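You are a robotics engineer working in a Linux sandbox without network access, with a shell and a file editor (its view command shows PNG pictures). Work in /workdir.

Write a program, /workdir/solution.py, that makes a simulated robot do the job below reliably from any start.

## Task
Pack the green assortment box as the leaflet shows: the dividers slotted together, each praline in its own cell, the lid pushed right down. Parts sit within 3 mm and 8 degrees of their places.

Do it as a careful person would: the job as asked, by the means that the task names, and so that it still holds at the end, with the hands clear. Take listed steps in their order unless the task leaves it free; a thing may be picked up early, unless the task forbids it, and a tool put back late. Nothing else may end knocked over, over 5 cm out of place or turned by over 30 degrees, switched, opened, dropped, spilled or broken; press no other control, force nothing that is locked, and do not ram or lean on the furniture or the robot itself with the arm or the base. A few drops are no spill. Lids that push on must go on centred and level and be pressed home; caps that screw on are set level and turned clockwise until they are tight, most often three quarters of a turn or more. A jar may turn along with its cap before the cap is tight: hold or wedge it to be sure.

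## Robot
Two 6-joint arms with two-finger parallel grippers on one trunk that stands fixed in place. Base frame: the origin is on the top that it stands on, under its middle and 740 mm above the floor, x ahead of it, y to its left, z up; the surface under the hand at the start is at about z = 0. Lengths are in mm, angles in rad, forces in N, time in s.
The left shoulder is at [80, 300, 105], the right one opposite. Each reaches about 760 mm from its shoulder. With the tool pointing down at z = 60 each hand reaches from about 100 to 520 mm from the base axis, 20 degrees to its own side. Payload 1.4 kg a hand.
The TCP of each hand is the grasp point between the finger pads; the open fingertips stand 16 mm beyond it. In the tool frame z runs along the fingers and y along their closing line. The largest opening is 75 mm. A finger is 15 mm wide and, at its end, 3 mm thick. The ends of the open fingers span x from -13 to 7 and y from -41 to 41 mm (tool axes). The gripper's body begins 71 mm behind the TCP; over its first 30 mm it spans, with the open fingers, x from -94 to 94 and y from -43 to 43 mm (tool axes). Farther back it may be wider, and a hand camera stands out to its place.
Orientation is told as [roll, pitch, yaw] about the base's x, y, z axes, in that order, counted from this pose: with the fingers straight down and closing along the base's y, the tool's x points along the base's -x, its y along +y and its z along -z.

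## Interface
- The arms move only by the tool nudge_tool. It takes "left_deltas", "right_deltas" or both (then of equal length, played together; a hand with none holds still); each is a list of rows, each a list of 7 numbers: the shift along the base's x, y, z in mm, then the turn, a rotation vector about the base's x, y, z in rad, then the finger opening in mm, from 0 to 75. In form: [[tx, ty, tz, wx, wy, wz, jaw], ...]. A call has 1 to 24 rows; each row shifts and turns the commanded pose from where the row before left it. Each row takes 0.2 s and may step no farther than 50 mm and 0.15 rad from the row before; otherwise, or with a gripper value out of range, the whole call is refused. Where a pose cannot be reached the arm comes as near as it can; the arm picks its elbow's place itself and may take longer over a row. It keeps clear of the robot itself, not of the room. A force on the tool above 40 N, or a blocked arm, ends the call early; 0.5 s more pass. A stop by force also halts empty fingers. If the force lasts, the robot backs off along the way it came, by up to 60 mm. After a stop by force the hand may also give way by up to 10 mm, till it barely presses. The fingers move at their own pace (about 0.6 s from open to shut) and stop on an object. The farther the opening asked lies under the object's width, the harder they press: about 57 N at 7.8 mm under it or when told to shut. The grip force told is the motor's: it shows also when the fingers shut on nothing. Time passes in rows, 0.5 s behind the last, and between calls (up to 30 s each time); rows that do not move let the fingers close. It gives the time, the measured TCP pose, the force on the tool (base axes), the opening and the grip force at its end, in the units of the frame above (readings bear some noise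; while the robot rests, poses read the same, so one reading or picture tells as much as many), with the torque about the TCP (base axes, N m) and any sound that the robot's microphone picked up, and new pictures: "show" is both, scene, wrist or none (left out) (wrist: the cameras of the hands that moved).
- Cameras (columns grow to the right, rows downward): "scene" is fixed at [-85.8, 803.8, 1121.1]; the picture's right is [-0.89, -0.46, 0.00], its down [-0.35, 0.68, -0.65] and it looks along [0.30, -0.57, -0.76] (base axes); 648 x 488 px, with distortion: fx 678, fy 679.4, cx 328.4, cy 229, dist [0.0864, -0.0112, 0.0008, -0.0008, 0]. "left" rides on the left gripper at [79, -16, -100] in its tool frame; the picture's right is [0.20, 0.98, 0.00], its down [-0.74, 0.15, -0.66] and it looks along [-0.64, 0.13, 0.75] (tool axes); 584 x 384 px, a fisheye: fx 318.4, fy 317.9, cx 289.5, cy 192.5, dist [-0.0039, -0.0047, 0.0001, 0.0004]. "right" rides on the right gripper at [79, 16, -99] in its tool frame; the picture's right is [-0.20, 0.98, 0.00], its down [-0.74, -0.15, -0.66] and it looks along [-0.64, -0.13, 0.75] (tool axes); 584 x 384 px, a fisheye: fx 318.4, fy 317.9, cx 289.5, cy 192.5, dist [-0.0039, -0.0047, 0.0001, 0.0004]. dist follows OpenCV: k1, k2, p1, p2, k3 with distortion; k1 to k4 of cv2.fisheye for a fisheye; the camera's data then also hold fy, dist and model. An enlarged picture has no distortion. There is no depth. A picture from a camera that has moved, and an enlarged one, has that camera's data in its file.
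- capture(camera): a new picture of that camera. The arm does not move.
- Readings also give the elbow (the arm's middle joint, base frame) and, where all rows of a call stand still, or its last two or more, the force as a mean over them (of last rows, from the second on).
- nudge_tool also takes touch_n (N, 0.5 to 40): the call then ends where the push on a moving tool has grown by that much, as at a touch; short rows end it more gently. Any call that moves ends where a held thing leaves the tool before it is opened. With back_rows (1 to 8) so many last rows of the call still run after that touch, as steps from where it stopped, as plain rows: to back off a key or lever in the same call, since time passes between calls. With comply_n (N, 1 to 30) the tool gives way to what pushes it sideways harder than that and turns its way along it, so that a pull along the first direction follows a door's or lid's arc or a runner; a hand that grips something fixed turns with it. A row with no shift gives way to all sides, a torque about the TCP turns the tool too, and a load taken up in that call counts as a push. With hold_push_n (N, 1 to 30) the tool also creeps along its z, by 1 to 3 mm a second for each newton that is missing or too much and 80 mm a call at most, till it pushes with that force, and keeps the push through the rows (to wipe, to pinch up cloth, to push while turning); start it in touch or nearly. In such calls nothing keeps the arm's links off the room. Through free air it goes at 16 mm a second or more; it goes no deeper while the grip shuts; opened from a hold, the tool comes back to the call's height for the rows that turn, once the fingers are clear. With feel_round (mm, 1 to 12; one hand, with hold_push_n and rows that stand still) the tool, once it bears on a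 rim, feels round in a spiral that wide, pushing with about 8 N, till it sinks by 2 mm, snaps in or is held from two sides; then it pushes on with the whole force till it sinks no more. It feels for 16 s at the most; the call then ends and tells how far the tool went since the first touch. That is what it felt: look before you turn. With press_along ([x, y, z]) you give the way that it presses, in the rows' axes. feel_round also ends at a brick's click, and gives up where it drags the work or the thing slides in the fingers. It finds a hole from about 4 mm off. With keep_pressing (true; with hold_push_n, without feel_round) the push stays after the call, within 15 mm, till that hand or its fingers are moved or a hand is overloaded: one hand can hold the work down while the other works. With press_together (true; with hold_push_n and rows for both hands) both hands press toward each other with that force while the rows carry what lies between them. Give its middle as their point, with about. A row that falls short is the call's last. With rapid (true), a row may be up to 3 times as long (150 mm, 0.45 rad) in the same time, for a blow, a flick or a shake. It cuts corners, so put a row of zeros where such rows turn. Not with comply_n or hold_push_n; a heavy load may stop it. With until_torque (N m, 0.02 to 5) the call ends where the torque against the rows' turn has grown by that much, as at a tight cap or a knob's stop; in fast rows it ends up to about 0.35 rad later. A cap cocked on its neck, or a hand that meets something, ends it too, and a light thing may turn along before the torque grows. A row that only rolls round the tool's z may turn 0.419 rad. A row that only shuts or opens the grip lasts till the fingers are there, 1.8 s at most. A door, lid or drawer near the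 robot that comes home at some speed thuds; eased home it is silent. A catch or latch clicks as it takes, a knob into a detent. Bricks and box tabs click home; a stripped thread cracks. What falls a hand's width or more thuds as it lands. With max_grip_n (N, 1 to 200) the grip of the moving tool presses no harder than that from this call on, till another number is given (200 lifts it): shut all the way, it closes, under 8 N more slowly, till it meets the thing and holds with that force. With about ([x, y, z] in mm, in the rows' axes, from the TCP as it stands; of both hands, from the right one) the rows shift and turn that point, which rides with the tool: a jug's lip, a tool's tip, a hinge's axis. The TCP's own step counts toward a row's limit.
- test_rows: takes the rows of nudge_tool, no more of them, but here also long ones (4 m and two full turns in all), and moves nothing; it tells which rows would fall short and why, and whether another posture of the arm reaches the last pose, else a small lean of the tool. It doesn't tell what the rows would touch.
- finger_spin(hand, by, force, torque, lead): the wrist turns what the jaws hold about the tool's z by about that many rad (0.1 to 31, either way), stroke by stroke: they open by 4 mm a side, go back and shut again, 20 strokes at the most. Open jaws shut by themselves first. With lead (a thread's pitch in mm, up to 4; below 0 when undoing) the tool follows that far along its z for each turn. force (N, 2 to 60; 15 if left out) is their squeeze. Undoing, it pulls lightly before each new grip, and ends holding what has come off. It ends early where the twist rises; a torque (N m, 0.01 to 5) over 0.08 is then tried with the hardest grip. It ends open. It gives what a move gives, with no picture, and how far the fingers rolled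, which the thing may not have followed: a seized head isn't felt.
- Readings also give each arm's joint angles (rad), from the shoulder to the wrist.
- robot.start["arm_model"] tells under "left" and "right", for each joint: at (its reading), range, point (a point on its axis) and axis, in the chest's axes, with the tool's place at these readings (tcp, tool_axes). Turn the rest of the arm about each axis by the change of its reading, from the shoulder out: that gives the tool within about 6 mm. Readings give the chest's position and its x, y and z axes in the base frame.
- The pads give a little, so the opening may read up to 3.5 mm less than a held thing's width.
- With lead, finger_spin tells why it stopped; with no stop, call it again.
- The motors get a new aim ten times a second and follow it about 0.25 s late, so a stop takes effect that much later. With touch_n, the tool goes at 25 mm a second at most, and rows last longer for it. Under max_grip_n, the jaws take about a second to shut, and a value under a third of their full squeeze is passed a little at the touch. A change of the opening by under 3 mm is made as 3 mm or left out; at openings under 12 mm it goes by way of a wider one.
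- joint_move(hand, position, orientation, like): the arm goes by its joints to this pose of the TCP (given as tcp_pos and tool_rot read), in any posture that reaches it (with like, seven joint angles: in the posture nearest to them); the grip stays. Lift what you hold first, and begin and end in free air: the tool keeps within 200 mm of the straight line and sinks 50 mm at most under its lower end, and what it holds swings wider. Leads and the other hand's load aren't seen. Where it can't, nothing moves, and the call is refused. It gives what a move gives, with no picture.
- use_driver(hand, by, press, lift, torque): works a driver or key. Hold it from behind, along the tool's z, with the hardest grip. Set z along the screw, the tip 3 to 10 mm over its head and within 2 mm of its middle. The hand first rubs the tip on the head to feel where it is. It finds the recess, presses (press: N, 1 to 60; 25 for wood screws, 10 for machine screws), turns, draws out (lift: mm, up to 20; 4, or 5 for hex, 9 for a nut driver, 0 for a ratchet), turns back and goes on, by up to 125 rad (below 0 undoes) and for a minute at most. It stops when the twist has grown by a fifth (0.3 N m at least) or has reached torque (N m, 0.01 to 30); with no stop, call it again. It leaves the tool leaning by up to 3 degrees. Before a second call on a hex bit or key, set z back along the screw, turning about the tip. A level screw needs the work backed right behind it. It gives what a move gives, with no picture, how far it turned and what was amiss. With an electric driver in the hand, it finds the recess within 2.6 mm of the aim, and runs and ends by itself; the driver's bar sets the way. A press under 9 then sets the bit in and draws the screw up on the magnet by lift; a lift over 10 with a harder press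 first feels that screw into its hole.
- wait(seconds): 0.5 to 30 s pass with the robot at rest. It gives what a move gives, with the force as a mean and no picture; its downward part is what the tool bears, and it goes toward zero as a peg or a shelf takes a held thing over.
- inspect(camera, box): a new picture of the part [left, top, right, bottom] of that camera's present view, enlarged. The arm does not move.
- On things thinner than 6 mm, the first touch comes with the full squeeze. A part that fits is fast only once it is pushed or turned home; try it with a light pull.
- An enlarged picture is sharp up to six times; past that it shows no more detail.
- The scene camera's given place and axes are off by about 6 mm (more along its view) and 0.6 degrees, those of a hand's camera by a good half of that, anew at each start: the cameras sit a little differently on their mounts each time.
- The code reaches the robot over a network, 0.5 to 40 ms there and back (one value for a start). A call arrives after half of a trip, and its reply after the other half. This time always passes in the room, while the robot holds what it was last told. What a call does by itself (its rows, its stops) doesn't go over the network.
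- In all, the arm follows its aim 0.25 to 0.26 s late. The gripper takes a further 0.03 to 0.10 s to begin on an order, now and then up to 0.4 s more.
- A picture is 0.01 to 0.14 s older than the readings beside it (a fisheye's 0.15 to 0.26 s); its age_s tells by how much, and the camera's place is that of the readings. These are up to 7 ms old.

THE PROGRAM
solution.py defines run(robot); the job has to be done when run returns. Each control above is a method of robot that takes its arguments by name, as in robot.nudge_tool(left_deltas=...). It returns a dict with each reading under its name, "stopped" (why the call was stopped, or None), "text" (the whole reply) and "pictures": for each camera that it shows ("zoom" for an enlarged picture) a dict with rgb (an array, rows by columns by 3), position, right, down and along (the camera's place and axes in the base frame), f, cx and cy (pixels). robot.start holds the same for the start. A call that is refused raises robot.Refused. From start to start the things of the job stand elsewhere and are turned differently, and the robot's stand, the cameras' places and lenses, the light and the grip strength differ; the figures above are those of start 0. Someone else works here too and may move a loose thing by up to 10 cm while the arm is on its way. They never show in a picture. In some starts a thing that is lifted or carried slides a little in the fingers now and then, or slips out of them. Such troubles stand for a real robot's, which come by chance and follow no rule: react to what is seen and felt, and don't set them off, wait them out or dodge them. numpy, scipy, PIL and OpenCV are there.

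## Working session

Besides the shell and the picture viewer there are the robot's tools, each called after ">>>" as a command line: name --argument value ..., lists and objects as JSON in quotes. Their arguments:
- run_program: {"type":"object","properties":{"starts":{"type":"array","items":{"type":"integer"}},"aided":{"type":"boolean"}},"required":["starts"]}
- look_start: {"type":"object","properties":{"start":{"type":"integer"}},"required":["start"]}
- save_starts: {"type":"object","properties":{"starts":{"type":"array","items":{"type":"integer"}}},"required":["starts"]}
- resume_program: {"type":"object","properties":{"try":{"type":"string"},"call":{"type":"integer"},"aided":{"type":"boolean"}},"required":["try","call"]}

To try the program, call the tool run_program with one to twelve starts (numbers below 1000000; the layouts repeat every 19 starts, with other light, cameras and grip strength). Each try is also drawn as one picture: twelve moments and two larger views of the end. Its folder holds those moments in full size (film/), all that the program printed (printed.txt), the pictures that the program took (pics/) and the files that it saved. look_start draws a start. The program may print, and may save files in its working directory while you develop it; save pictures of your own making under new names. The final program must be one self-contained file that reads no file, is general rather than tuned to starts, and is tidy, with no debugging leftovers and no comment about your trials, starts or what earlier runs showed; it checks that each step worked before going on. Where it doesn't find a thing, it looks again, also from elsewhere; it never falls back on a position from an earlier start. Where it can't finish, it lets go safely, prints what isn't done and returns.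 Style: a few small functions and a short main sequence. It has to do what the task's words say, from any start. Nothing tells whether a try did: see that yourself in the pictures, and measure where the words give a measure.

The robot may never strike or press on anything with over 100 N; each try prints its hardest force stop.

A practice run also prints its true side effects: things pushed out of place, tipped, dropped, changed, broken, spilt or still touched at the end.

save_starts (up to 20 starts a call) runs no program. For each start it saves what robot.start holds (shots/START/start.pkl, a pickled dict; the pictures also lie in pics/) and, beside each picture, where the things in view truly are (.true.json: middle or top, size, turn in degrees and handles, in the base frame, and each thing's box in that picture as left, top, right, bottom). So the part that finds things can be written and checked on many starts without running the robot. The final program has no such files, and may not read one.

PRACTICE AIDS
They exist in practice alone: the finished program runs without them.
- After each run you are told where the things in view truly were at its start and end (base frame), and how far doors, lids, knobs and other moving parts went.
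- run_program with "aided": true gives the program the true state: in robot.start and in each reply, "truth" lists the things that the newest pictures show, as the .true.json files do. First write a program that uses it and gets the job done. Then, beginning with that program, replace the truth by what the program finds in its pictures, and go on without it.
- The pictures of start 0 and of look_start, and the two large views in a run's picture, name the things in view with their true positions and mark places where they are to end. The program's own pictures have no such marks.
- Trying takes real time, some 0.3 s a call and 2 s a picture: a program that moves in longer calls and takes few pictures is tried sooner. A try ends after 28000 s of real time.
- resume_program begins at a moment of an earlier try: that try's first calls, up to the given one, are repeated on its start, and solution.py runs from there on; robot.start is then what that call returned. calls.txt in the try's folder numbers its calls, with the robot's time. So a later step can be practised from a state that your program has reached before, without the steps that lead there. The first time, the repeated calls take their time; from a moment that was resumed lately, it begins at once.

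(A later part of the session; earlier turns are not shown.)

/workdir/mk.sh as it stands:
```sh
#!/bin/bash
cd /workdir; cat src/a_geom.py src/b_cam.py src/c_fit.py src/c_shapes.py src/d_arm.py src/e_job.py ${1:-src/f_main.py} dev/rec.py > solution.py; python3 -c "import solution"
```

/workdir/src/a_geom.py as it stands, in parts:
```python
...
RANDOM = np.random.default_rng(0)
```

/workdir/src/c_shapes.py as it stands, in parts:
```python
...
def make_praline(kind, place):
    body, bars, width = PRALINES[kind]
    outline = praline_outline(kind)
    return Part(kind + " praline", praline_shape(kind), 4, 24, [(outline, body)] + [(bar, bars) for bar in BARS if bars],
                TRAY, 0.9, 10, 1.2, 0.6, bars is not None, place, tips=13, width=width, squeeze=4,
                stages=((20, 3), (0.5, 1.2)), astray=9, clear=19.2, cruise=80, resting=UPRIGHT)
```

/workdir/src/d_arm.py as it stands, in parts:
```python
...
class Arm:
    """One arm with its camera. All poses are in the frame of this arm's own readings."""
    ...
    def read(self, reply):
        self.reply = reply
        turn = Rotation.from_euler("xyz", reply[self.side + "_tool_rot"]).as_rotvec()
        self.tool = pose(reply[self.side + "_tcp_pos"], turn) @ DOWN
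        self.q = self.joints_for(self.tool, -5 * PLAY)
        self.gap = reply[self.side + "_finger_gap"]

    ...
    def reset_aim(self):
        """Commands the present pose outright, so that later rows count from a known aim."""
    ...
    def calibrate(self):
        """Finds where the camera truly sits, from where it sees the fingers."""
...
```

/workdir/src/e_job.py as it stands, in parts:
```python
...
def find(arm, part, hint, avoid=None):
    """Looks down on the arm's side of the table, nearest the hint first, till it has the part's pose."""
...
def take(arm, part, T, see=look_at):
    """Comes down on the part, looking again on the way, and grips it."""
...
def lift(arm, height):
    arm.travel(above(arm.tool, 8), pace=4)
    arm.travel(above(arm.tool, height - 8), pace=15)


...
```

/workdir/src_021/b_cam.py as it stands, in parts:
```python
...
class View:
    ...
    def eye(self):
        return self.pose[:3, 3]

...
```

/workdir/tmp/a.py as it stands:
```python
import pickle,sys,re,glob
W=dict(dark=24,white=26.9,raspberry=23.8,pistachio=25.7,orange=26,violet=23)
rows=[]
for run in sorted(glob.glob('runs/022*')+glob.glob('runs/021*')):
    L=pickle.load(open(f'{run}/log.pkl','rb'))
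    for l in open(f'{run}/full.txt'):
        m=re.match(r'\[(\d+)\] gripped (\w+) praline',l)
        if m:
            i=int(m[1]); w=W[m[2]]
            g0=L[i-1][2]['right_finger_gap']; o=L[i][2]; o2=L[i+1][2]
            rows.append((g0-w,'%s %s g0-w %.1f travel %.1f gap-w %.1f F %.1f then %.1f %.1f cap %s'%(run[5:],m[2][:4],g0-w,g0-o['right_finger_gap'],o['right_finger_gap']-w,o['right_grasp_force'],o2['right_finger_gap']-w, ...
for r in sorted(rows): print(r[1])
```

```bash
cd /workdir && sed -i 's/            g0=L\[i-1\]/            if "right_finger_gap" not in L[i+1][2]: continue\n            g0=L[i-1]/' tmp/a.py && python3 tmp/a.py | cut -c5-
```

```text
start7 pist g0-w 8.6 travel 10.5 gap-w -1.9 F 6.6 then -1.9 6.3 cap 4
start0 pist g0-w 8.9 travel 10.8 gap-w -1.9 F 7.0 then -1.9 6.9 cap 4
start8 pist g0-w 8.9 travel 10.8 gap-w -1.9 F 6.3 then -1.9 6.7 cap 4
start4 pist g0-w 9.1 travel 11.0 gap-w -1.9 F 4.9 then -1.9 5.6 cap 4
start9 pist g0-w 9.2 travel 11.1 gap-w -1.9 F 6.9 then -1.9 6.9 cap 4
start3 pist g0-w 9.3 travel 11.2 gap-w -1.9 F 5.9 then -1.9 6.7 cap 4
start2 pist g0-w 9.4 travel 11.0 gap-w -1.6 F 4.7 then -1.6 5.2 cap 4
start2 pist g0-w 9.4 travel 11.0 gap-w -1.6 F 6.2 then -1.6 6.7 cap 4
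start7 rasp g0-w 9.5 travel 11.5 gap-w -2.0 F 6.6 then -2.0 6.2 cap 4
start6 pist g0-w 9.5 travel 11.2 gap-w -1.7 F 5.1 then -1.7 4.5 cap 4
start2 viol g0-w 9.9 travel 11.8 gap-w -1.9 F 5.8 then -1.9 6.1 cap 4
start0 pist g0-w 9.9 travel 11.8 gap-w -1.9 F 7.3 then -1.9 6.9 cap 4
start2 rasp g0-w 9.9 travel 11.9 gap-w -2.0 F 6.7 then -2.0 6.3 cap 4
start0 oran g0-w 10.0 travel 11.9 gap-w -1.9 F 5.9 then -1.9 5.6 cap 4
start6 viol g0-w 10.0 travel 11.2 gap-w -1.2 F 3.4 then -1.2 4.4 cap 4
start0 viol g0-w 10.0 travel 11.9 gap-w -1.9 F 5.6 then -1.9 5.5 cap 4
start3 oran g0-w 10.0 travel 11.9 gap-w -1.9 F 5.6 then -1.9 5.1 cap 4
start3 viol g0-w 10.0 travel 11.4 gap-w -1.4 F 3.3 then -1.4 3.7 cap 4
start5 oran g0-w 10.0 travel 11.4 gap-w -1.4 F 3.7 then -1.4 3.4 cap 4
start7 oran g0-w 10.0 travel 11.9 gap-w -1.9 F 4.7 then -1.9 4.8 cap 4
start7 oran g0-w 10.0 travel 13.2 gap-w -3.2 F 7.2 then -3.2 7.3 cap 4
start7 viol g0-w 10.0 travel 11.9 gap-w -1.9 F 5.4 then -1.9 5.2 cap 4
start9 oran g0-w 10.0 travel 11.4 gap-w -1.4 F 3.8 then -1.4 3.9 cap 4
start5 rasp g0-w 10.1 travel 11.9 gap-w -1.8 F 6.3 then -1.8 6.3 cap 4
start6 oran g0-w 10.1 travel 11.9 gap-w -1.8 F 6.6 then -1.8 6.5 cap 4
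start3 rasp g0-w 10.2 travel 12.1 gap-w -1.9 F 6.4 then -1.9 6.6 cap 4
start3 rasp g0-w 10.2 travel 11.4 gap-w -1.2 F 3.1 then -1.2 3.2 cap 4
start4 viol g0-w 10.2 travel 12.0 gap-w -1.8 F 5.5 then -1.8 5.1 cap 4
start5 dark g0-w 10.2 travel 11.6 gap-w -1.4 F 3.6 then -1.4 3.7 cap 4
start0 viol g0-w 10.3 travel 11.9 gap-w -1.6 F 2.7 then -1.6 2.5 cap 4
start2 oran g0-w 10.3 travel 12.2 gap-w -1.9 F 5.5 then -1.9 5.7 cap 4
start6 rasp g0-w 10.3 travel 12.1 gap-w -1.8 F 6.5 then -1.8 6.3 cap 4
start5 pist g0-w 10.3 travel 12.2 gap-w -1.9 F 6.9 then -1.9 7.7 cap 4
start0 rasp g0-w 10.5 travel 12.2 gap-w -1.7 F 4.2 then -1.7 4.3 cap 4
start3 dark g0-w 10.5 travel 12.1 gap-w -1.6 F 4.6 then -1.6 4.9 cap 4
start9 whit g0-w 10.5 travel 11.4 gap-w -0.9 F 2.7 then -0.9 2.2 cap 4
start4 rasp g0-w 10.6 travel 14.2 gap-w -3.6 F 17.4 then -3.4 5.4 cap 4
start7 pist g0-w 10.6 travel 12.5 gap-w -1.9 F 4.9 then -1.9 4.7 cap 4
start0 dark g0-w 10.6 travel 12.2 gap-w -1.6 F 4.2 then -1.6 3.8 cap 4
start7 dark g0-w 10.6 travel 12.2 gap-w -1.6 F 4.2 then -1.6 4.1 cap 4
start8 dark g0-w 10.6 travel 14.0 gap-w -3.4 F 15.7 then -5.7 5.5 cap 4
start0 whit g0-w 10.7 travel 12.5 gap-w -1.8 F 4.6 then -1.8 4.0 cap 4
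start6 whit g0-w 10.7 travel 13.0 gap-w -2.3 F 8.9 then -2.3 8.3 cap 4
start3 whit g0-w 10.7 travel 12.3 gap-w -1.6 F 3.8 then -1.6 4.3 cap 4
start4 whit g0-w 10.7 travel 12.2 gap-w -1.5 F 3.7 then -1.5 4.2 cap 4
start6 dark g0-w 10.8 travel 12.1 gap-w -1.3 F 4.5 then -1.3 4.6 cap 4
start4 whit g0-w 10.9 travel 13.0 gap-w -2.1 F 7.9 then -2.1 7.4 cap 4
start3 pist g0-w 10.9 travel 12.5 gap-w -1.6 F 3.5 then -1.6 2.5 cap 4
start3 dark g0-w 11.0 travel 12.4 gap-w -1.4 F 3.1 then -1.4 2.9 cap 4
start0 dark g0-w 11.0 travel 12.6 gap-w -1.6 F 4.1 then -1.6 3.4 cap 4
start8 whit g0-w 11.0 travel 12.4 gap-w -1.4 F 3.6 then -1.4 3.4 cap 4
start0 whit g0-w 11.1 travel 12.6 gap-w -1.5 F 3.1 then -1.5 3.5 cap 4
start2 dark g0-w 11.1 travel 12.5 gap-w -1.4 F 3.1 then -1.4 3.6 cap 4
start4 dark g0-w 11.2 travel 13.4 gap-w -2.2 F 7.6 then -2.2 7.6 cap 4
start4 oran g0-w 11.4 travel 14.6 gap-w -3.2 F 9.8 then -5.6 6.3 cap 4
start8 viol g0-w 11.4 travel 12.6 gap-w -1.2 F 3.0 then -1.2 2.3 cap 4
start3 oran g0-w 11.6 travel 16.0 gap-w -4.4 F 14.4 then -3.7 6.1 cap 4
start8 rasp g0-w 11.7 travel 14.1 gap-w -2.4 F 8.3 then -2.4 8.6 cap 4
start9 dark g0-w 11.8 travel 15.6 gap-w -3.8 F 17.7 then -3.1 6.6 cap 4
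start0 rasp g0-w 11.8 travel 13.8 gap-w -2.0 F 6.0 then -2.0 6.1 cap 4
start9 rasp g0-w 11.9 travel 13.9 gap-w -2.0 F 7.7 then -2.0 7.8 cap 4
start5 whit g0-w 12.0 travel 14.8 gap-w -2.8 F 20.0 then -2.8 7.4 cap 4
start7 whit g0-w 12.0 travel 14.5 gap-w -2.5 F 7.2 then -2.5 6.9 cap 4
start4 rasp g0-w 12.2 travel 14.2 gap-w -2.0 F 7.3 then -2.0 7.3 cap 4
start0 oran g0-w 12.3 travel 14.5 gap-w -2.2 F 5.9 then -2.2 6.4 cap 4
start2 whit g0-w 12.3 travel 14.4 gap-w -2.1 F 7.2 then -2.1 7.5 cap 4
start3 whit g0-w 12.4 travel 14.1 gap-w -1.7 F 4.9 then -1.7 4.5 cap 4
start9 viol g0-w 12.6 travel 14.6 gap-w -2.0 F 8.1 then -2.0 7.7 cap 4
start5 viol g0-w 12.7 travel 14.8 gap-w -2.1 F 7.5 then -2.1 7.5 cap 4
start8 oran g0-w 12.9 travel 15.1 gap-w -2.2 F 6.0 then -2.2 5.8 cap 4
```

```bash
cd /workdir && cat > dev/m_grip.py <<'E'


def run(robot):
    arm = Arm(robot, "right"); arm.calibrate()
    def go(jaws, **k):
        return robot.nudge_tool(right_deltas=[[0, 0, 0, 0, 0, 0, float(j)] for j in jaws], **k)
    M = [(1, 2), (2, 2), (1, 4), (2, 2), (1, 2)]
    k0 = int(abs(robot.start['right_tcp_pos'][2]) * 10) % 5
    for k, kind in enumerate(("raspberry", "white", "dark", "orange", "violet")):
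        part = make_praline(kind, np.eye(4)); w = part.width
        n, cap = M[(k + k0) % 5]
        T = find(arm, part, np.array([280, -255.]))
        real = arm.fingers
        class Stop(Exception): pass
        def stop(*a): raise Stop
        arm.fingers = stop
        try: take(arm, part, T)
        except Stop: pass
        except Setback: arm.fingers = real; lift(arm, 30); continue
        arm.fingers = real
        out = []
        for i in range(70):
            go([w + 11 + RANDOM.uniform(-1, 1)], max_grip_n=200)
            g0 = go([w - 1.9 + 3.06 * n])['right_finger_gap']
            o = go([0], max_grip_n=cap); o2 = go([0] * 2)
            g, f = o2['right_finger_gap'], o2['right_grasp_force']
            out.append('%.1f>%.1f/%.0f%s%s' % (g0 - w, g - w, f, 'S' * bool(o['stopped'] or o2['stopped']), '(%.0f)' % o['right_grasp_force'] * (o['right_grasp_force'] > f + 3)))
            if g - w + f / 6 < -2: break
        print('one:', n, cap, kind, len(out), out[0], out[-1]); print('cyc', n, cap, kind, ' '.join(out))
        go([w + 11] * 3, max_grip_n=200); arm.jaw = w + 11; arm.reset_aim(); lift(arm, 30)
E
./mk.sh dev/m_grip.py
```

```text
(no output)
```

>>> run_program --starts '[12,14]' --aided true

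```text
start 12: the program ran to its end; ended at 752 s after 760 calls; force stops 0; side effects: none; picture: runs/029_start12/film.png
truly, at the start (base frame, mm): assortment box middle [304.0, 2.0, 11.0], turned -47.0 degrees; long divider middle [297.0, 266.0, 14.0], turned -100.0 degrees; short divider middle [219.0, 280.0, 14.0], turned -100.0 degrees; short divider middle [258.0, 273.0, 14.0], turned -100.0 degrees; dark praline middle [339.0, -245.0, 16.0], turned -62.0 degrees; white praline middle [273.0, -185.0, 16.0], turned -130.0 degrees; raspberry praline middle [339.0, -305.0, 16.0], turned -45.0 degrees; pistachio praline middle [273.0, -305.0, 16.0], turned -96.0 degrees; orange praline middle [339.0, -185.0, 16.0], turned -79.0 degrees; violet praline middle [273.0, -245.0, 16.0], turned -113.0 degrees; assortment box lid middle [403.0, 298.0, 34.0], turned -161.0 degrees; divider rack middle [292.0, 267.0, 5.0], turned -100.0 degrees; praline tray middle [306.0, -245.0, 4.0], turned -90.0 degrees; leaflet middle [568.0, -22.0, 133.0], turned -90.0 degrees
truly, at the end (base frame, mm): assortment box middle [304.0, 2.0, 11.0], turned -47.0 degrees; long divider middle [297.0, 266.0, 14.0], turned -100.0 degrees; short divider middle [219.0, 280.0, 14.0], turned -100.0 degrees; short divider middle [258.0, 273.0, 14.0], turned -100.0 degrees; dark praline middle [341.0, -244.0, 16.0], turned -61.0 degrees; white praline middle [275.0, -185.0, 16.0], turned -130.0 degrees; raspberry praline middle [341.0, -305.0, 16.0], turned -45.0 degrees; pistachio praline middle [273.0, -305.0, 16.0], turned -96.0 degrees; orange praline middle [341.0, -184.0, 16.0], turned -79.0 degrees; violet praline middle [274.0, -245.0, 16.0], turned -113.0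 degrees; assortment box lid middle [403.0, 298.0, 34.0], turned -161.0 degrees; praline tray middle [306.0, -245.0, 4.0], turned -90.0 degrees; divider rack middle [292.0, 267.0, 5.0], turned -100.0 degrees; leaflet middle [568.0, -22.0, 133.0], turned -90.0 degrees
one: 2 2 raspberry 16 4.3>-1.7/6 4.6>-3.8/6
one: 1 4 white 70 1.0>-1.3/4 1.2>-1.9/5
one: 2 2 dark 45 4.1>-2.2/6 3.9>-2.6/3
one: 1 2 orange 28 1.5>-1.5/5 0.8>-3.0/6(19)
one: 1 2 violet 2 0.9>-1.2/4 0.8>-3.4/5

start 14: the program ran to its end; ended at 347 s after 343 calls; force stops 0; side effects: none; picture: runs/029_start14/film.png
truly, at the start (base frame, mm): assortment box middle [227.0, 57.0, 11.0], turned 171.0 degrees; long divider middle [296.0, 286.0, 14.0], turned -70.0 degrees; short divider middle [221.0, 259.0, 14.0], turned -70.0 degrees; short divider middle [259.0, 272.0, 14.0], turned -70.0 degrees; dark praline middle [338.0, -241.0, 16.0], turned -63.0 degrees; white praline middle [273.0, -181.0, 16.0], turned -131.0 degrees; raspberry praline middle [338.0, -301.0, 16.0], turned -46.0 degrees; pistachio praline middle [272.0, -301.0, 16.0], turned -97.0 degrees; orange praline middle [339.0, -181.0, 16.0], turned -80.0 degrees; violet praline middle [273.0, -241.0, 16.0], turned -114.0 degrees; assortment box lid middle [354.0, 306.0, 35.0], turned -70.0 degrees; divider rack middle [292.0, 284.0, 5.0], turned -70.0 degrees; praline tray middle [305.0, -241.0, 4.0], turned -91.0 degrees; leaflet middle [544.0, -122.0, 133.0], turned -82.0 degrees
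truly, at the end (base frame, mm): assortment box middle [227.0, 57.0, 11.0], turned 171.0 degrees; long divider middle [296.0, 286.0, 14.0], turned -70.0 degrees; short divider middle [221.0, 259.0, 14.0], turned -70.0 degrees; short divider middle [259.0, 272.0, 14.0], turned -70.0 degrees; dark praline middle [339.0, -242.0, 16.0], turned -61.0 degrees; white praline middle [273.0, -179.0, 16.0], turned -130.0 degrees; raspberry praline middle [337.0, -302.0, 16.0], turned -45.0 degrees; pistachio praline middle [272.0, -301.0, 16.0], turned -97.0 degrees; orange praline middle [339.0, -181.0, 16.0], turned -80.0 degrees; violet praline middle [271.0, -240.0, 16.0], turned -114.0 degrees; assortment box lid middle [354.0, 306.0, 35.0], turned -70.0 degrees; praline tray middle [305.0, -241.0, 4.0], turned -91.0 degrees; divider rack middle [292.0, 284.0, 5.0], turned -70.0 degrees; leaflet middle [544.0, -122.0, 133.0], turned -82.0 degrees
one: 2 2 raspberry 7 4.3>-1.7/6 3.8>-3.8/6(16)
one: 1 4 white 21 1.2>-1.8/6 1.2>-3.4/6
one: 2 2 dark 18 4.5>-1.7/4 3.8>-3.3/5
one: 1 2 orange 6 0.9>-2.1/6 0.7>-3.9/5
one: 1 2 violet 1 0.9>-3.0/6(16) 0.9>-3.0/6(16)
```

```bash
cd /workdir; grep -h "^cyc" runs/029*/full.txt | cut -c1-900
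```

```text
cyc 2 2 raspberry 4.3>-1.7/6 4.3>-1.7/6 4.5>-1.7/6 4.5>-1.5/5 4.5>-1.5/6 4.5>-1.5/5 4.5>-1.5/5 4.5>-0.9/3 3.9>-2.6/6 4.5>-1.8/3 4.1>-2.2/4 3.7>-2.4/5 4.6>-1.8/3 4.3>-2.0/4 3.9>-2.4/4 4.6>-3.8/6
cyc 1 4 white 1.0>-1.3/4 0.6>-2.1/7 1.0>-1.3/4 0.6>-2.1/7 1.0>-1.3/4 0.6>-2.1/7 1.0>-1.9/6 1.2>-1.9/6 1.2>-1.9/5 1.2>-1.7/6 1.4>-1.7/5 1.4>-1.2/3 0.8>-1.9/6 1.2>-1.9/6 1.2>-1.9/5 1.2>-1.7/6 1.4>-1.2/3 0.8>-1.9/6 1.2>-1.9/6 1.2>-1.9/6 1.2>-1.9/6 1.2>-1.7/5 1.4>-1.2/3 0.8>-1.9/6 1.2>-1.9/6 1.2>-1.9/6 1.2>-1.7/5 1.4>-1.7/5 1.4>-1.7/6 1.4>-1.7/5 1.4>-1.7/6 1.4>-1.7/5 1.4>-1.7/5 1.4>-1.7/6 1.4>-1.7/5 1.4>-1.2/3 0.8>-1.9/6 1.2>-1.9/6 1.2>-1.9/6 1.2>-1.2/3 0.8>-1.3/4 1.5>-1.5/5 1.5>-1.0/3 1.0>-1.9/6 1.2>-1.9/6 1.2>-1.9/6 1.2>-1.7/5 1.4>-1.7/6 1.4>-1.7/5 1.4>-1.2/3 0.8>-1.9/6 1.2>-1.9/6 1.2>-1.9/5 1.2>-1.7/6 1.4>-1.7/6 1.4>-1.7/5 1.4>-1.7/6 1.4>-1.7/5 1.4>-1.7/6 1.4>-1.7/6 1.4>-1.7/5 1.4>-1.7/6 1.4>-1.7/6 1.4>-1.7/5 1.4>-1.7/6 1.4>-1.7/6 1.4>-1.2/3 0.8>-1.9/6 1.2>-1.9/6 1.2>-1.9/5
cyc 2 2 dark 4.1>-2.2/6 3.7>-2.0/5 3.9>-2.0/6 3.9>-2.0/6 3.9>-2.0/5 3.9>-2.0/5 3.9>-1.7/2 4.4>-1.9/4 4.3>-2.0/5 4.1>-1.5/3 4.4>-1.3/1 3.7>-2.2/6 3.7>-1.7/3 4.4>-1.9/4 4.1>-2.0/5 4.1>-2.0/5 4.1>-2.0/5 3.9>-2.0/6 3.9>-2.0/5 3.9>-2.0/6 3.9>-2.0/6 3.9>-2.0/5 3.9>-2.0/5 3.9>-2.0/6 3.9>-2.0/5 3.9>-2.0/5 3.9>-2.0/5 3.9>-2.0/6 3.9>-1.7/2 4.4>-1.9/4 4.3>-2.0/5 4.1>-2.0/5 4.1>-2.0/6 4.1>-2.0/5 3.9>-2.0/5 3.9>-1.5/3 4.4>-2.8/5(14) 4.3>-2.2/3 3.7>-2.6/4 4.4>-2.0/2 3.9>-2.4/4 4.6>-2.9/6(18) 4.1>-2.4/3 4.6>-2.0/2 3.9>-2.6/3
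cyc 1 2 orange 1.5>-1.5/5 1.4>-1.7/5 1.4>-1.7/6 1.4>-1.7/6 1.4>-1.2/3 0.8>-1.3/4 1.5>-1.0/2 1.0>-1.9/6 1.2>-1.9/6 1.2>-1.2/3 0.8>-1.3/4 1.5>-1.5/5 1.4>-1.7/5 1.4>-1.7/5 1.4>-1.7/5 1.4>-1.7/6 1.4>-1.7/5 1.4>-1.7/5 1.4>-1.7/6 1.4>-1.7/5 1.4>-1.7/5 1.4>-1.9/5 1.2>-1.9/5 1.2>-1.9/5 1.2>-1.9/5 1.2>-1.9/6 1.2>-1.2/3 0.8>-3.0/6(19)
cyc 1 2 violet 0.9>-1.2/4 0.8>-3.4/5
cyc 2 2 raspberry 4.3>-1.7/6 4.3>-1.5/5 4.5>-1.0/3 4.0>-1.3/4 4.7>-0.8/2 4.3>-1.0/3 3.8>-3.8/6(16)
cyc 1 4 white 1.2>-1.8/6 1.2>-1.8/5 1.2>-1.8/5 1.2>-1.6/6 1.4>-1.6/6 1.4>-1.6/6 1.4>-1.6/6 1.4>-1.6/5 1.4>-1.6/5 1.4>-1.6/5 1.4>-1.6/6 1.4>-1.6/5 1.4>-1.6/5 1.4>-1.6/6 1.4>-1.1/3 0.7>-2.1/6 0.9>-1.8/6 1.2>-1.1/3 0.7>-1.6/4 1.4>-3.0/7 1.2>-3.4/6
cyc 2 2 dark 4.5>-1.7/4 4.3>-1.7/5 4.3>-1.7/5 4.3>-1.7/5 4.3>-1.7/5 4.3>-1.7/5 4.3>-1.7/5 4.3>-1.7/6 4.3>-1.7/5 4.3>-1.7/5 4.3>-1.7/5 4.3>-1.7/5 4.3>-1.7/5 4.3>-1.7/5 4.3>-1.7/5 4.3>-1.7/5 4.3>-1.2/3 3.8>-3.3/5
cyc 1 2 orange 0.9>-2.1/6 0.9>-2.1/6 0.9>-1.8/5 1.1>-1.8/5 1.1>-1.4/3 0.7>-3.9/5
cyc 1 2 violet 0.9>-3.0/6(16)
```

```bash
cd /workdir && python3 - <<'E'
s=open('dev/m_grip.py').read()
s=s.replace("M = [(1, 2), (2, 2), (1, 4), (2, 2), (1, 2)]","M = [(4, 1), (4, 5), (4, 6), (4, 7), (4, 8)]")
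i=s.index("        for i in range(70):"); j=s.index("        print('one:'")
s=s[:i]+'''        dents = 0
        for i in range(45):
            g0 = go([w + 10.5 + RANDOM.uniform(-1.53, 1.53)], max_grip_n=200)['right_finger_gap']
            o = o2 = go([0], max_grip_n=cap)
            if o['right_grasp_force'] < 9.5: o2 = go([0] * 2)
            g, f = o2['right_finger_gap'], o2['right_grasp_force']
            out.append('%.1f>%.1f/%.0f%s%s' % (g0 - w, g - w, f, 'S' * bool(o['stopped'] or o2['stopped']), '!' * (o is o2)))
            dents += g - w + min(f, 8) / 6 < -1.7
            if dents > 1: break
'''+s[j:]
s=s.replace("print('one:', n, cap, kind, len(out), out[0], out[-1])","print('one:', cap, kind[:4], len(out))")
open('dev/m_grip.py','w').write(s)
E
./mk.sh dev/m_grip.py
```

```text
(no output)
```

>>> run_program --starts '[12,14,1,10]' --aided true

```text
start 12: the program ran to its end; ended at 419 s after 349 calls; force stops 0; side effects: none; picture: runs/030_start12/film.png
truly, at the start (base frame, mm): assortment box middle [304.0, 2.0, 11.0], turned -47.0 degrees; long divider middle [297.0, 266.0, 14.0], turned -100.0 degrees; short divider middle [219.0, 280.0, 14.0], turned -100.0 degrees; short divider middle [258.0, 273.0, 14.0], turned -100.0 degrees; dark praline middle [339.0, -245.0, 16.0], turned -62.0 degrees; white praline middle [273.0, -185.0, 16.0], turned -130.0 degrees; raspberry praline middle [339.0, -305.0, 16.0], turned -45.0 degrees; pistachio praline middle [273.0, -305.0, 16.0], turned -96.0 degrees; orange praline middle [339.0, -185.0, 16.0], turned -79.0 degrees; violet praline middle [273.0, -245.0, 16.0], turned -113.0 degrees; assortment box lid middle [403.0, 298.0, 34.0], turned -161.0 degrees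; divider rack middle [292.0, 267.0, 5.0], turned -100.0 degrees; praline tray middle [306.0, -245.0, 4.0], turned -90.0 degrees; leaflet middle [568.0, -22.0, 133.0], turned -90.0 degrees
truly, at the end (base frame, mm): assortment box middle [304.0, 2.0, 11.0], turned -47.0 degrees; long divider middle [297.0, 266.0, 14.0], turned -100.0 degrees; short divider middle [219.0, 280.0, 14.0], turned -100.0 degrees; short divider middle [258.0, 273.0, 14.0], turned -100.0 degrees; dark praline middle [340.0, -245.0, 16.0], turned -61.0 degrees; white praline middle [275.0, -185.0, 16.0], turned -130.0 degrees; raspberry praline middle [340.0, -305.0, 16.0], turned -45.0 degrees; pistachio praline middle [273.0, -305.0, 16.0], turned -96.0 degrees; orange praline middle [342.0, -184.0, 16.0], turned -79.0 degrees; violet praline middle [274.0, -245.0, 16.0], turned -113.0 degrees; assortment box lid middle [403.0, 298.0, 34.0], turned -161.0 degrees; praline tray middle [306.0, -245.0, 4.0], turned -90.0 degrees; divider rack middle [292.0, 267.0, 5.0], turned -100.0 degrees; leaflet middle [568.0, -22.0, 133.0], turned -90.0 degrees
one: 5 rasp 6
one: 6 whit 18
one: 7 dark 6
one: 8 oran 45
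one: 1 viol 7

start 14: the program ran to its end; ended at 447 s after 384 calls; force stops 0; side effects: none; picture: runs/030_start14/film.png
truly, at the start (base frame, mm): assortment box middle [227.0, 57.0, 11.0], turned 171.0 degrees; long divider middle [296.0, 286.0, 14.0], turned -70.0 degrees; short divider middle [221.0, 259.0, 14.0], turned -70.0 degrees; short divider middle [259.0, 272.0, 14.0], turned -70.0 degrees; dark praline middle [338.0, -241.0, 16.0], turned -63.0 degrees; white praline middle [273.0, -181.0, 16.0], turned -131.0 degrees; raspberry praline middle [338.0, -301.0, 16.0], turned -46.0 degrees; pistachio praline middle [272.0, -301.0, 16.0], turned -97.0 degrees; orange praline middle [339.0, -181.0, 16.0], turned -80.0 degrees; violet praline middle [273.0, -241.0, 16.0], turned -114.0 degrees; assortment box lid middle [354.0, 306.0, 35.0], turned -70.0 degrees; divider rack middle [292.0, 284.0, 5.0], turned -70.0 degrees; praline tray middle [305.0, -241.0, 4.0], turned -91.0 degrees; leaflet middle [544.0, -122.0, 133.0], turned -82.0 degrees
truly, at the end (base frame, mm): assortment box middle [227.0, 57.0, 11.0], turned 171.0 degrees; long divider middle [296.0, 286.0, 14.0], turned -70.0 degrees; short divider middle [221.0, 259.0, 14.0], turned -70.0 degrees; short divider middle [259.0, 272.0, 14.0], turned -70.0 degrees; dark praline middle [338.0, -242.0, 16.0], turned -62.0 degrees; white praline middle [273.0, -179.0, 16.0], turned -130.0 degrees; raspberry praline middle [337.0, -301.0, 16.0], turned -46.0 degrees; pistachio praline middle [272.0, -301.0, 16.0], turned -97.0 degrees; orange praline middle [337.0, -181.0, 16.0], turned -81.0 degrees; violet praline middle [272.0, -240.0, 16.0], turned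 -114.0 degrees; assortment box lid middle [354.0, 306.0, 35.0], turned -70.0 degrees; praline tray middle [305.0, -241.0, 4.0], turned -91.0 degrees; divider rack middle [292.0, 284.0, 5.0], turned -70.0 degrees; leaflet middle [544.0, -122.0, 133.0], turned -82.0 degrees
one: 5 rasp 18
one: 6 whit 28
one: 7 dark 2
one: 8 oran 35
one: 1 viol 5

start 1: the program ran to its end; ended at 374 s after 318 calls; force stops 0; side effects: none; picture: runs/030_start1/film.png
truly, at the start (base frame, mm): assortment box middle [268.0, 1.0, 11.0], turned 126.0 degrees; long divider middle [311.0, 286.0, 14.0], turned -106.0 degrees; short divider middle [234.0, 308.0, 14.0], turned -106.0 degrees; short divider middle [273.0, 297.0, 14.0], turned -106.0 degrees; dark praline middle [327.0, -233.0, 16.0], turned -72.0 degrees; white praline middle [272.0, -163.0, 16.0], turned -140.0 degrees; raspberry praline middle [316.0, -292.0, 16.0], turned -55.0 degrees; pistachio praline middle [251.0, -281.0, 16.0], turned -106.0 degrees; orange praline middle [337.0, -174.0, 16.0], turned -89.0 degrees; violet praline middle [262.0, -222.0, 16.0], turned -123.0 degrees; assortment box lid middle [425.0, 353.0, 32.0], turned 76.0 degrees; divider rack middle [306.0, 287.0, 5.0], turned -106.0 degrees; praline tray middle [294.0, -227.0, 4.0], turned -100.0 degrees; leaflet middle [546.0, -66.0, 133.0], turned -82.0 degrees; wall rack middle [141.0, 270.0, -182.0], turned -90.0 degrees; roof rack middle [141.0, -270.0, -182.0], turned -90.0 degrees
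truly, at the end (base frame, mm): assortment box middle [268.0, 1.0, 11.0], turned 126.0 degrees; long divider middle [311.0, 286.0, 14.0], turned -106.0 degrees; short divider middle [234.0, 308.0, 14.0], turned -106.0 degrees; short divider middle [273.0, 297.0, 14.0], turned -106.0 degrees; dark praline middle [328.0, -232.0, 16.0], turned -70.0 degrees; white praline middle [272.0, -162.0, 16.0], turned -139.0 degrees; raspberry praline middle [318.0, -290.0, 16.0], turned -54.0 degrees; pistachio praline middle [251.0, -281.0, 16.0], turned -106.0 degrees; orange praline middle [337.0, -174.0, 16.0], turned -89.0 degrees; violet praline middle [262.0, -221.0, 16.0], turned -123.0 degrees; assortment box lid middle [425.0, 353.0, 32.0], turned 76.0 degrees; praline tray middle [294.0, -227.0, 4.0], turned -100.0 degrees; divider rack middle [306.0, 287.0, 5.0], turned -106.0 degrees; roof rack middle [141.0, -270.0, -182.0], turned -90.0 degrees; leaflet middle [546.0, -66.0, 133.0], turned -82.0 degrees; wall rack middle [141.0, 270.0, -182.0], turned -90.0 degrees
one: 8 rasp 45
one: 1 whit 3
one: 5 dark 6
one: 6 oran 3
one: 7 viol 10

start 10: the program ran to its end; ended at 538 s after 464 calls; force stops 0; side effects: none; picture: runs/030_start10/film.png
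truly, at the start (base frame, mm): assortment box middle [267.0, 14.0, 11.0], turned 130.0 degrees; long divider middle [305.0, 285.0, 14.0], turned -116.0 degrees; short divider middle [233.0, 320.0, 14.0], turned -116.0 degrees; short divider middle [269.0, 302.0, 14.0], turned -116.0 degrees; dark praline middle [332.0, -242.0, 16.0], turned -68.0 degrees; white praline middle [273.0, -175.0, 16.0], turned -136.0 degrees; raspberry praline middle [326.0, -302.0, 16.0], turned -51.0 degrees; pistachio praline middle [260.0, -294.0, 16.0], turned -102.0 degrees; orange praline middle [339.0, -182.0, 16.0], turned -85.0 degrees; violet praline middle [267.0, -235.0, 16.0], turned -119.0 degrees; assortment box lid middle [360.0, 259.0, 35.0], turned -116.0 degrees; divider rack middle [301.0, 287.0, 5.0], turned -116.0 degrees; praline tray middle [300.0, -238.0, 4.0], turned -96.0 degrees; leaflet middle [511.0, -85.0, 133.0], turned -89.0 degrees
truly, at the end (base frame, mm): assortment box middle [267.0, 14.0, 11.0], turned 130.0 degrees; long divider middle [305.0, 285.0, 14.0], turned -116.0 degrees; short divider middle [233.0, 320.0, 14.0], turned -116.0 degrees; short divider middle [269.0, 302.0, 14.0], turned -116.0 degrees; dark praline middle [333.0, -241.0, 16.0], turned -67.0 degrees; white praline middle [274.0, -175.0, 16.0], turned -136.0 degrees; raspberry praline middle [328.0, -301.0, 16.0], turned -51.0 degrees; pistachio praline middle [260.0, -294.0, 16.0], turned -102.0 degrees; orange praline middle [341.0, -182.0, 16.0], turned -85.0 degrees; violet praline middle [268.0, -235.0, 16.0], turned -119.0 degrees; assortment box lid middle [360.0, 259.0, 35.0], turned -116.0 degrees; praline tray middle [300.0, -238.0, 4.0], turned -96.0 degrees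; divider rack middle [301.0, 287.0, 5.0], turned -116.0 degrees; leaflet middle [511.0, -85.0, 133.0], turned -89.0 degrees; pillar rack middle [141.0, -270.0, -342.0], turned -90.0 degrees
one: 5 rasp 45
one: 6 whit 7
one: 7 dark 10
one: 8 oran 45
one: 1 viol 11
```

```bash
cd /workdir; grep -h "^cyc" runs/030*/full.txt | sort -k3n | cut -c7-700
```

```text
1 violet 10.6>-1.4/5 11.6>-0.9/3 11.1>-1.4/4 10.6>-1.4/5 11.6>-0.9/2 10.1>-2.4/5 11.8>-1.2/0 10.8>-1.6/2 9.4>-2.6/5 11.3>-1.4/1 10.6>-2.1/2
1 violet 11.0>-1.2/4 10.7>-1.4/5 9.6>-2.7/6 10.5>-2.1/3 9.9>-2.3/4 10.7>-1.9/2 10.1>-2.3/4
1 violet 11.0>-1.4/3 9.7>-2.3/5 10.6>-1.8/2 9.2>-3.0/5 12.2>-3.0/5
1 white 11.2>-1.2/3 9.7>-4.6/9 9.4>-3.0/2
5 dark 10.7>-1.4/4 11.6>-2.0/7 9.2>-2.0/7 11.0>-1.4/4 11.6>-2.6/5 12.3>-2.6/5
5 raspberry 11.1>-1.1/4 10.9>-1.3/5 10.8>-1.5/5 8.6>-2.7/6 12.4>-2.7/5 10.2>-2.7/6
5 raspberry 11.2>-1.0/4 11.0>-1.2/4 10.8>-1.5/5 8.6>-2.0/6 12.2>-2.2/8 10.8>-1.5/3 9.6>-2.2/7 12.0>-2.2/8 10.8>-1.5/4 10.5>-1.7/5 11.2>-2.2/7 9.8>-2.0/6 9.1>-2.2/8 10.8>-1.5/3 11.5>-2.2/6 12.0>-2.0/6 11.0>-2.2/5 9.8>-2.0/5 11.0>-2.2/6 9.8>-2.2/5 9.8>-2.2/5 11.7>-2.2/5 11.7>-2.2/5 8.8>-2.2/5 11.7>-2.7/7 10.5>-2.0/4 9.1>-2.4/7 9.6>-1.7/4 9.3>-2.4/7 9.6>-2.2/6 9.8>-1.7/3 11.2>-2.4/6 10.5>-1.7/3 11.2>-2.4/6 9.6>-2.2/6 9.8>-2.2/6 10.8>-2.4/6 11.7>-2.2/6 10.8>-3.4/15! 10.8>-2.7/8 10.3>-2.0/4 10.0>-2.2/4 8.8>-2.7/7 10.3>-2.0/4 10.0>-2.2/5
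5 raspberry 11.2>-1.3/3 11.8>-2.2/8 11.8>-2.2/9 10.9>-2.2/8 8.9>-1.9/7 9.1>-1.9/7 12.1>-1.9/8 10.0>-1.7/6 11.2>-1.9/7 10.0>-1.3/3 10.7>-1.5/4 10.7>-1.5/5 11.4>-2.4/5 11.4>-2.9/7 12.1>-2.6/6 11.4>-2.9/8 10.0>-2.2/4 10.7>-3.1/4
6 orange 10.9>-2.4/5 10.6>-3.1/14! 9.6>-3.1/6
6 white 10.8>-2.1/7 12.0>-2.1/7 9.0>-2.3/7 11.7>-1.8/6 11.1>-2.1/6 10.8>-2.3/5 11.7>-2.5/6 11.5>-2.3/6 11.7>-2.5/7 9.4>-2.3/6 8.7>-2.5/7 9.4>-2.3/5 10.6>-2.3/6 9.7>-2.5/6 9.4>-2.3/6 9.7>-2.3/5 11.5>-2.5/6 12.4>-2.5/6 10.4>-2.7/6 10.4>-2.7/7 10.4>-2.7/7 11.3>-3.0/7 10.1>-2.3/4 11.7>-2.7/6 11.3>-2.5/6 11.5>-2.7/7 10.1>-2.7/6 11.3>-2.7/6
6 white 10.8>-2.2/8 11.7>-2.2/7 11.0>-1.5/4 8.6>-2.4/5 11.5>-2.2/4 10.8>-2.9/6 11.0>-2.9/6
6 white 11.1>-1.9/6 10.2>-1.9/6 10.2>-1.9/6 9.3>-2.1/7 11.1>-1.3/4 10.7>-1.5/5 10.5>-1.5/4 9.5>-2.1/7 8.9>-2.1/7 8.9>-2.1/7 8.9>-2.1/7 8.9>-1.9/6 11.1>-2.8/6 11.3>-2.8/7 10.2>-2.1/4 10.0>-2.2/5 9.8>-2.2/5 10.7>-2.8/6
7 dark 10.9>-2.6/7 10.6>-2.9/8 11.1>-2.9/9 10.0>-2.9/7 10.0>-3.3/10! 10.7>-3.1/9
7 dark 11.0>-2.4/7 9.6>-2.6/10! 11.3>-2.6/8 9.4>-2.4/7 11.5>-2.6/8 11.5>-2.6/9 10.3>-2.9/7 11.0>-2.9/8 10.1>-2.9/6 11.0>-3.1/8
7 dark 11.0>-2.8/6 10.0>-3.3/9
7 violet 10.8>-2.2/7 9.9>-1.9/6 11.1>-2.5/10! 11.4>-2.2/7 11.7>-2.2/8 10.8>-2.5/6 11.4>-2.9/8 11.1>-2.9/8 10.2>-2.9/6 9.2>-2.9/5
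8 orange 10.7>-2.4/10! 10.5>-2.1/7 10.0>-1.9/6 12.2>-2.1/7 9.8>-1.9/6 12.2>-2.1/7 10.9>-2.4/11! 9.5>-2.1/7 12.0>-1.9/6 10.2>-1.9/6 9.3>-2.1/7 9.8>-1.9/6 11.1>-2.1/7 12.0>-2.2/8 9.8>-1.9/6 10.2>-1.9/6 12.2>-1.9/6 9.3>-1.7/5 10.4>-2.2/8 10.7>-2.4/11! 10.5>-2.1/7 12.0>-2.2/8 11.8>-1.9/6 11.3>-2.2/9 11.6>-2.2/8 11.8>-2.2/8 9.8>-2.1/7 10.0>-1.9/5 9.1>-2.1/7 10.9>-2.4/10 11.4>-2.2/9 11.6>-2.2/7 11.8>-2.2/8 10.7>-2.4/10! 10.5>-2.1/7 10.9>-2.4/10! 10.5>-2.1/7 9.8>-1.9/6 9.1>-2.2/7 11.8>-2.2/8 8.7>-2.2/8 10.7>-2.4/11! 11.4>-2.2/8 9.6>-2.1/6 10.0>-1.9/5
8 orange 10.7>-2.5/10! 11.4>-2.2/7 10.7>-2.5/10! 10.5>-2.2/8 11.9>-2.0/7 8.8>-2.0/8 8.8>-2.0/6 9.0>-1.8/6 10.2>-1.8/5 11.2>-2.5/9 11.7>-2.2/8 9.8>-2.0/6 11.2>-2.5/10 9.5>-2.0/6 11.0>-2.0/7 10.0>-2.5/10! 8.6>-2.2/8 10.7>-2.5/10! 9.5>-1.8/6 12.2>-2.0/7 10.0>-2.0/6 12.2>-2.0/7 8.8>-2.0/8 8.8>-2.0/6 10.0>-1.8/5 12.2>-1.8/5 9.3>-2.0/7 11.0>-2.5/10! 9.5>-2.0/6 9.0>-2.0/7 11.0>-2.5/10 10.5>-2.2/7 11.9>-2.0/6 12.2>-2.0/6 11.2>-2.5/9 11.7>-2.2/8 9.8>-2.5/10! 11.4>-2.0/6 10.0>-2.0/6 11.2>-2.5/9 11.7>-2.2/8 10.7>-2.5/10! 10.5>-2.2/8 10.7>-2.2/8 9.8>-2.5/9
8 orange 10.8>-2.8/9 11.3>-2.3/8 11.5>-2.3/8 10.6>-2.8/10! 9.2>-2.3/6 11.7>-2.3/6 9.6>-2.3/6 10.8>-2.8/9 9.2>-2.3/6 9.6>-2.3/6 11.7>-2.3/7 11.5>-2.5/7 11.5>-2.5/6 10.6>-2.8/9 11.3>-2.5/8 10.3>-3.0/10! 10.1>-2.8/7 9.2>-2.5/6 9.4>-2.5/5 9.4>-2.3/5 10.6>-3.0/9 11.0>-2.8/8 10.1>-2.8/7 9.2>-2.5/6 11.5>-2.3/5 10.8>-2.8/7 11.3>-2.5/6 11.5>-2.8/7 10.3>-3.0/9 9.9>-2.8/8 10.1>-3.0/10! 9.9>-3.0/7 9.2>-2.5/7 10.3>-3.0/9 10.8>-2.8/6
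8 raspberry 11.2>-2.1/10 10.9>-2.1/7 10.9>-2.1/9 8.7>-2.1/8 11.8>-2.1/8 10.0>-1.8/6 9.4>-1.5/5 11.5>-1.8/7 11.2>-2.1/10! 10.9>-2.1/10! 10.9>-2.4/10! 9.7>-1.8/6 9.1>-2.4/8 10.6>-2.7/10! 11.2>-2.1/6 11.8>-2.4/7 10.6>-2.7/10! 9.4>-2.1/7 10.9>-2.7/10 9.4>-2.1/7 9.7>-2.1/5 11.8>-2.7/10! 11.2>-2.4/8 9.7>-2.1/7 11.8>-2.1/6 10.9>-2.4/7 9.7>-2.1/6 10.0>-2.1/5 9.1>-2.4/7 8.7>-2.4/7 9.7>-2.1/6 10.9>-2.4/9 10.6>-2.7/10 11.2>-2.4/8 9.7>-2.1/6 9.7>-2.4/8 10.6>-2.7/10! 11.5>-2.4/8 10.6>-2.4/8 10.6>-2.7/10! 10.3>-2.7/10! 10.3>-2.7/10! 9.4>-2.7/10! 10.3>-2.7/10! 10.3>-2.7/11!
```

```bash
cd /workdir && python3 - <<'E'
s=open('dev/m_grip.py').read()
s=s.replace("M = [(4, 1), (4, 5), (4, 6), (4, 7), (4, 8)]","M = [(4, 8)] * 5")
s=s.replace("for i in range(45):","for i in range(16):")
s=s.replace("            if o['right_grasp_force'] < 9.5: o2 = go([0] * 2)\n","""            o2 = go([0] * 2)
            if i in (0, 8):
                for _ in range(12): o3 = go([0] * 24); robot.wait(seconds=3)
                out.append('[hold %.1f/%.0f]' % (o3['right_finger_gap'] - w, o3['right_grasp_force']))
""")
s=s.replace("'!' * (o is o2)","'(%.0f)' % o['right_grasp_force'] * (o['right_grasp_force'] > f + 3)")
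open('dev/m_grip.py','w').write(s)
E
./mk.sh dev/m_grip.py
```

```text
(no output)
```

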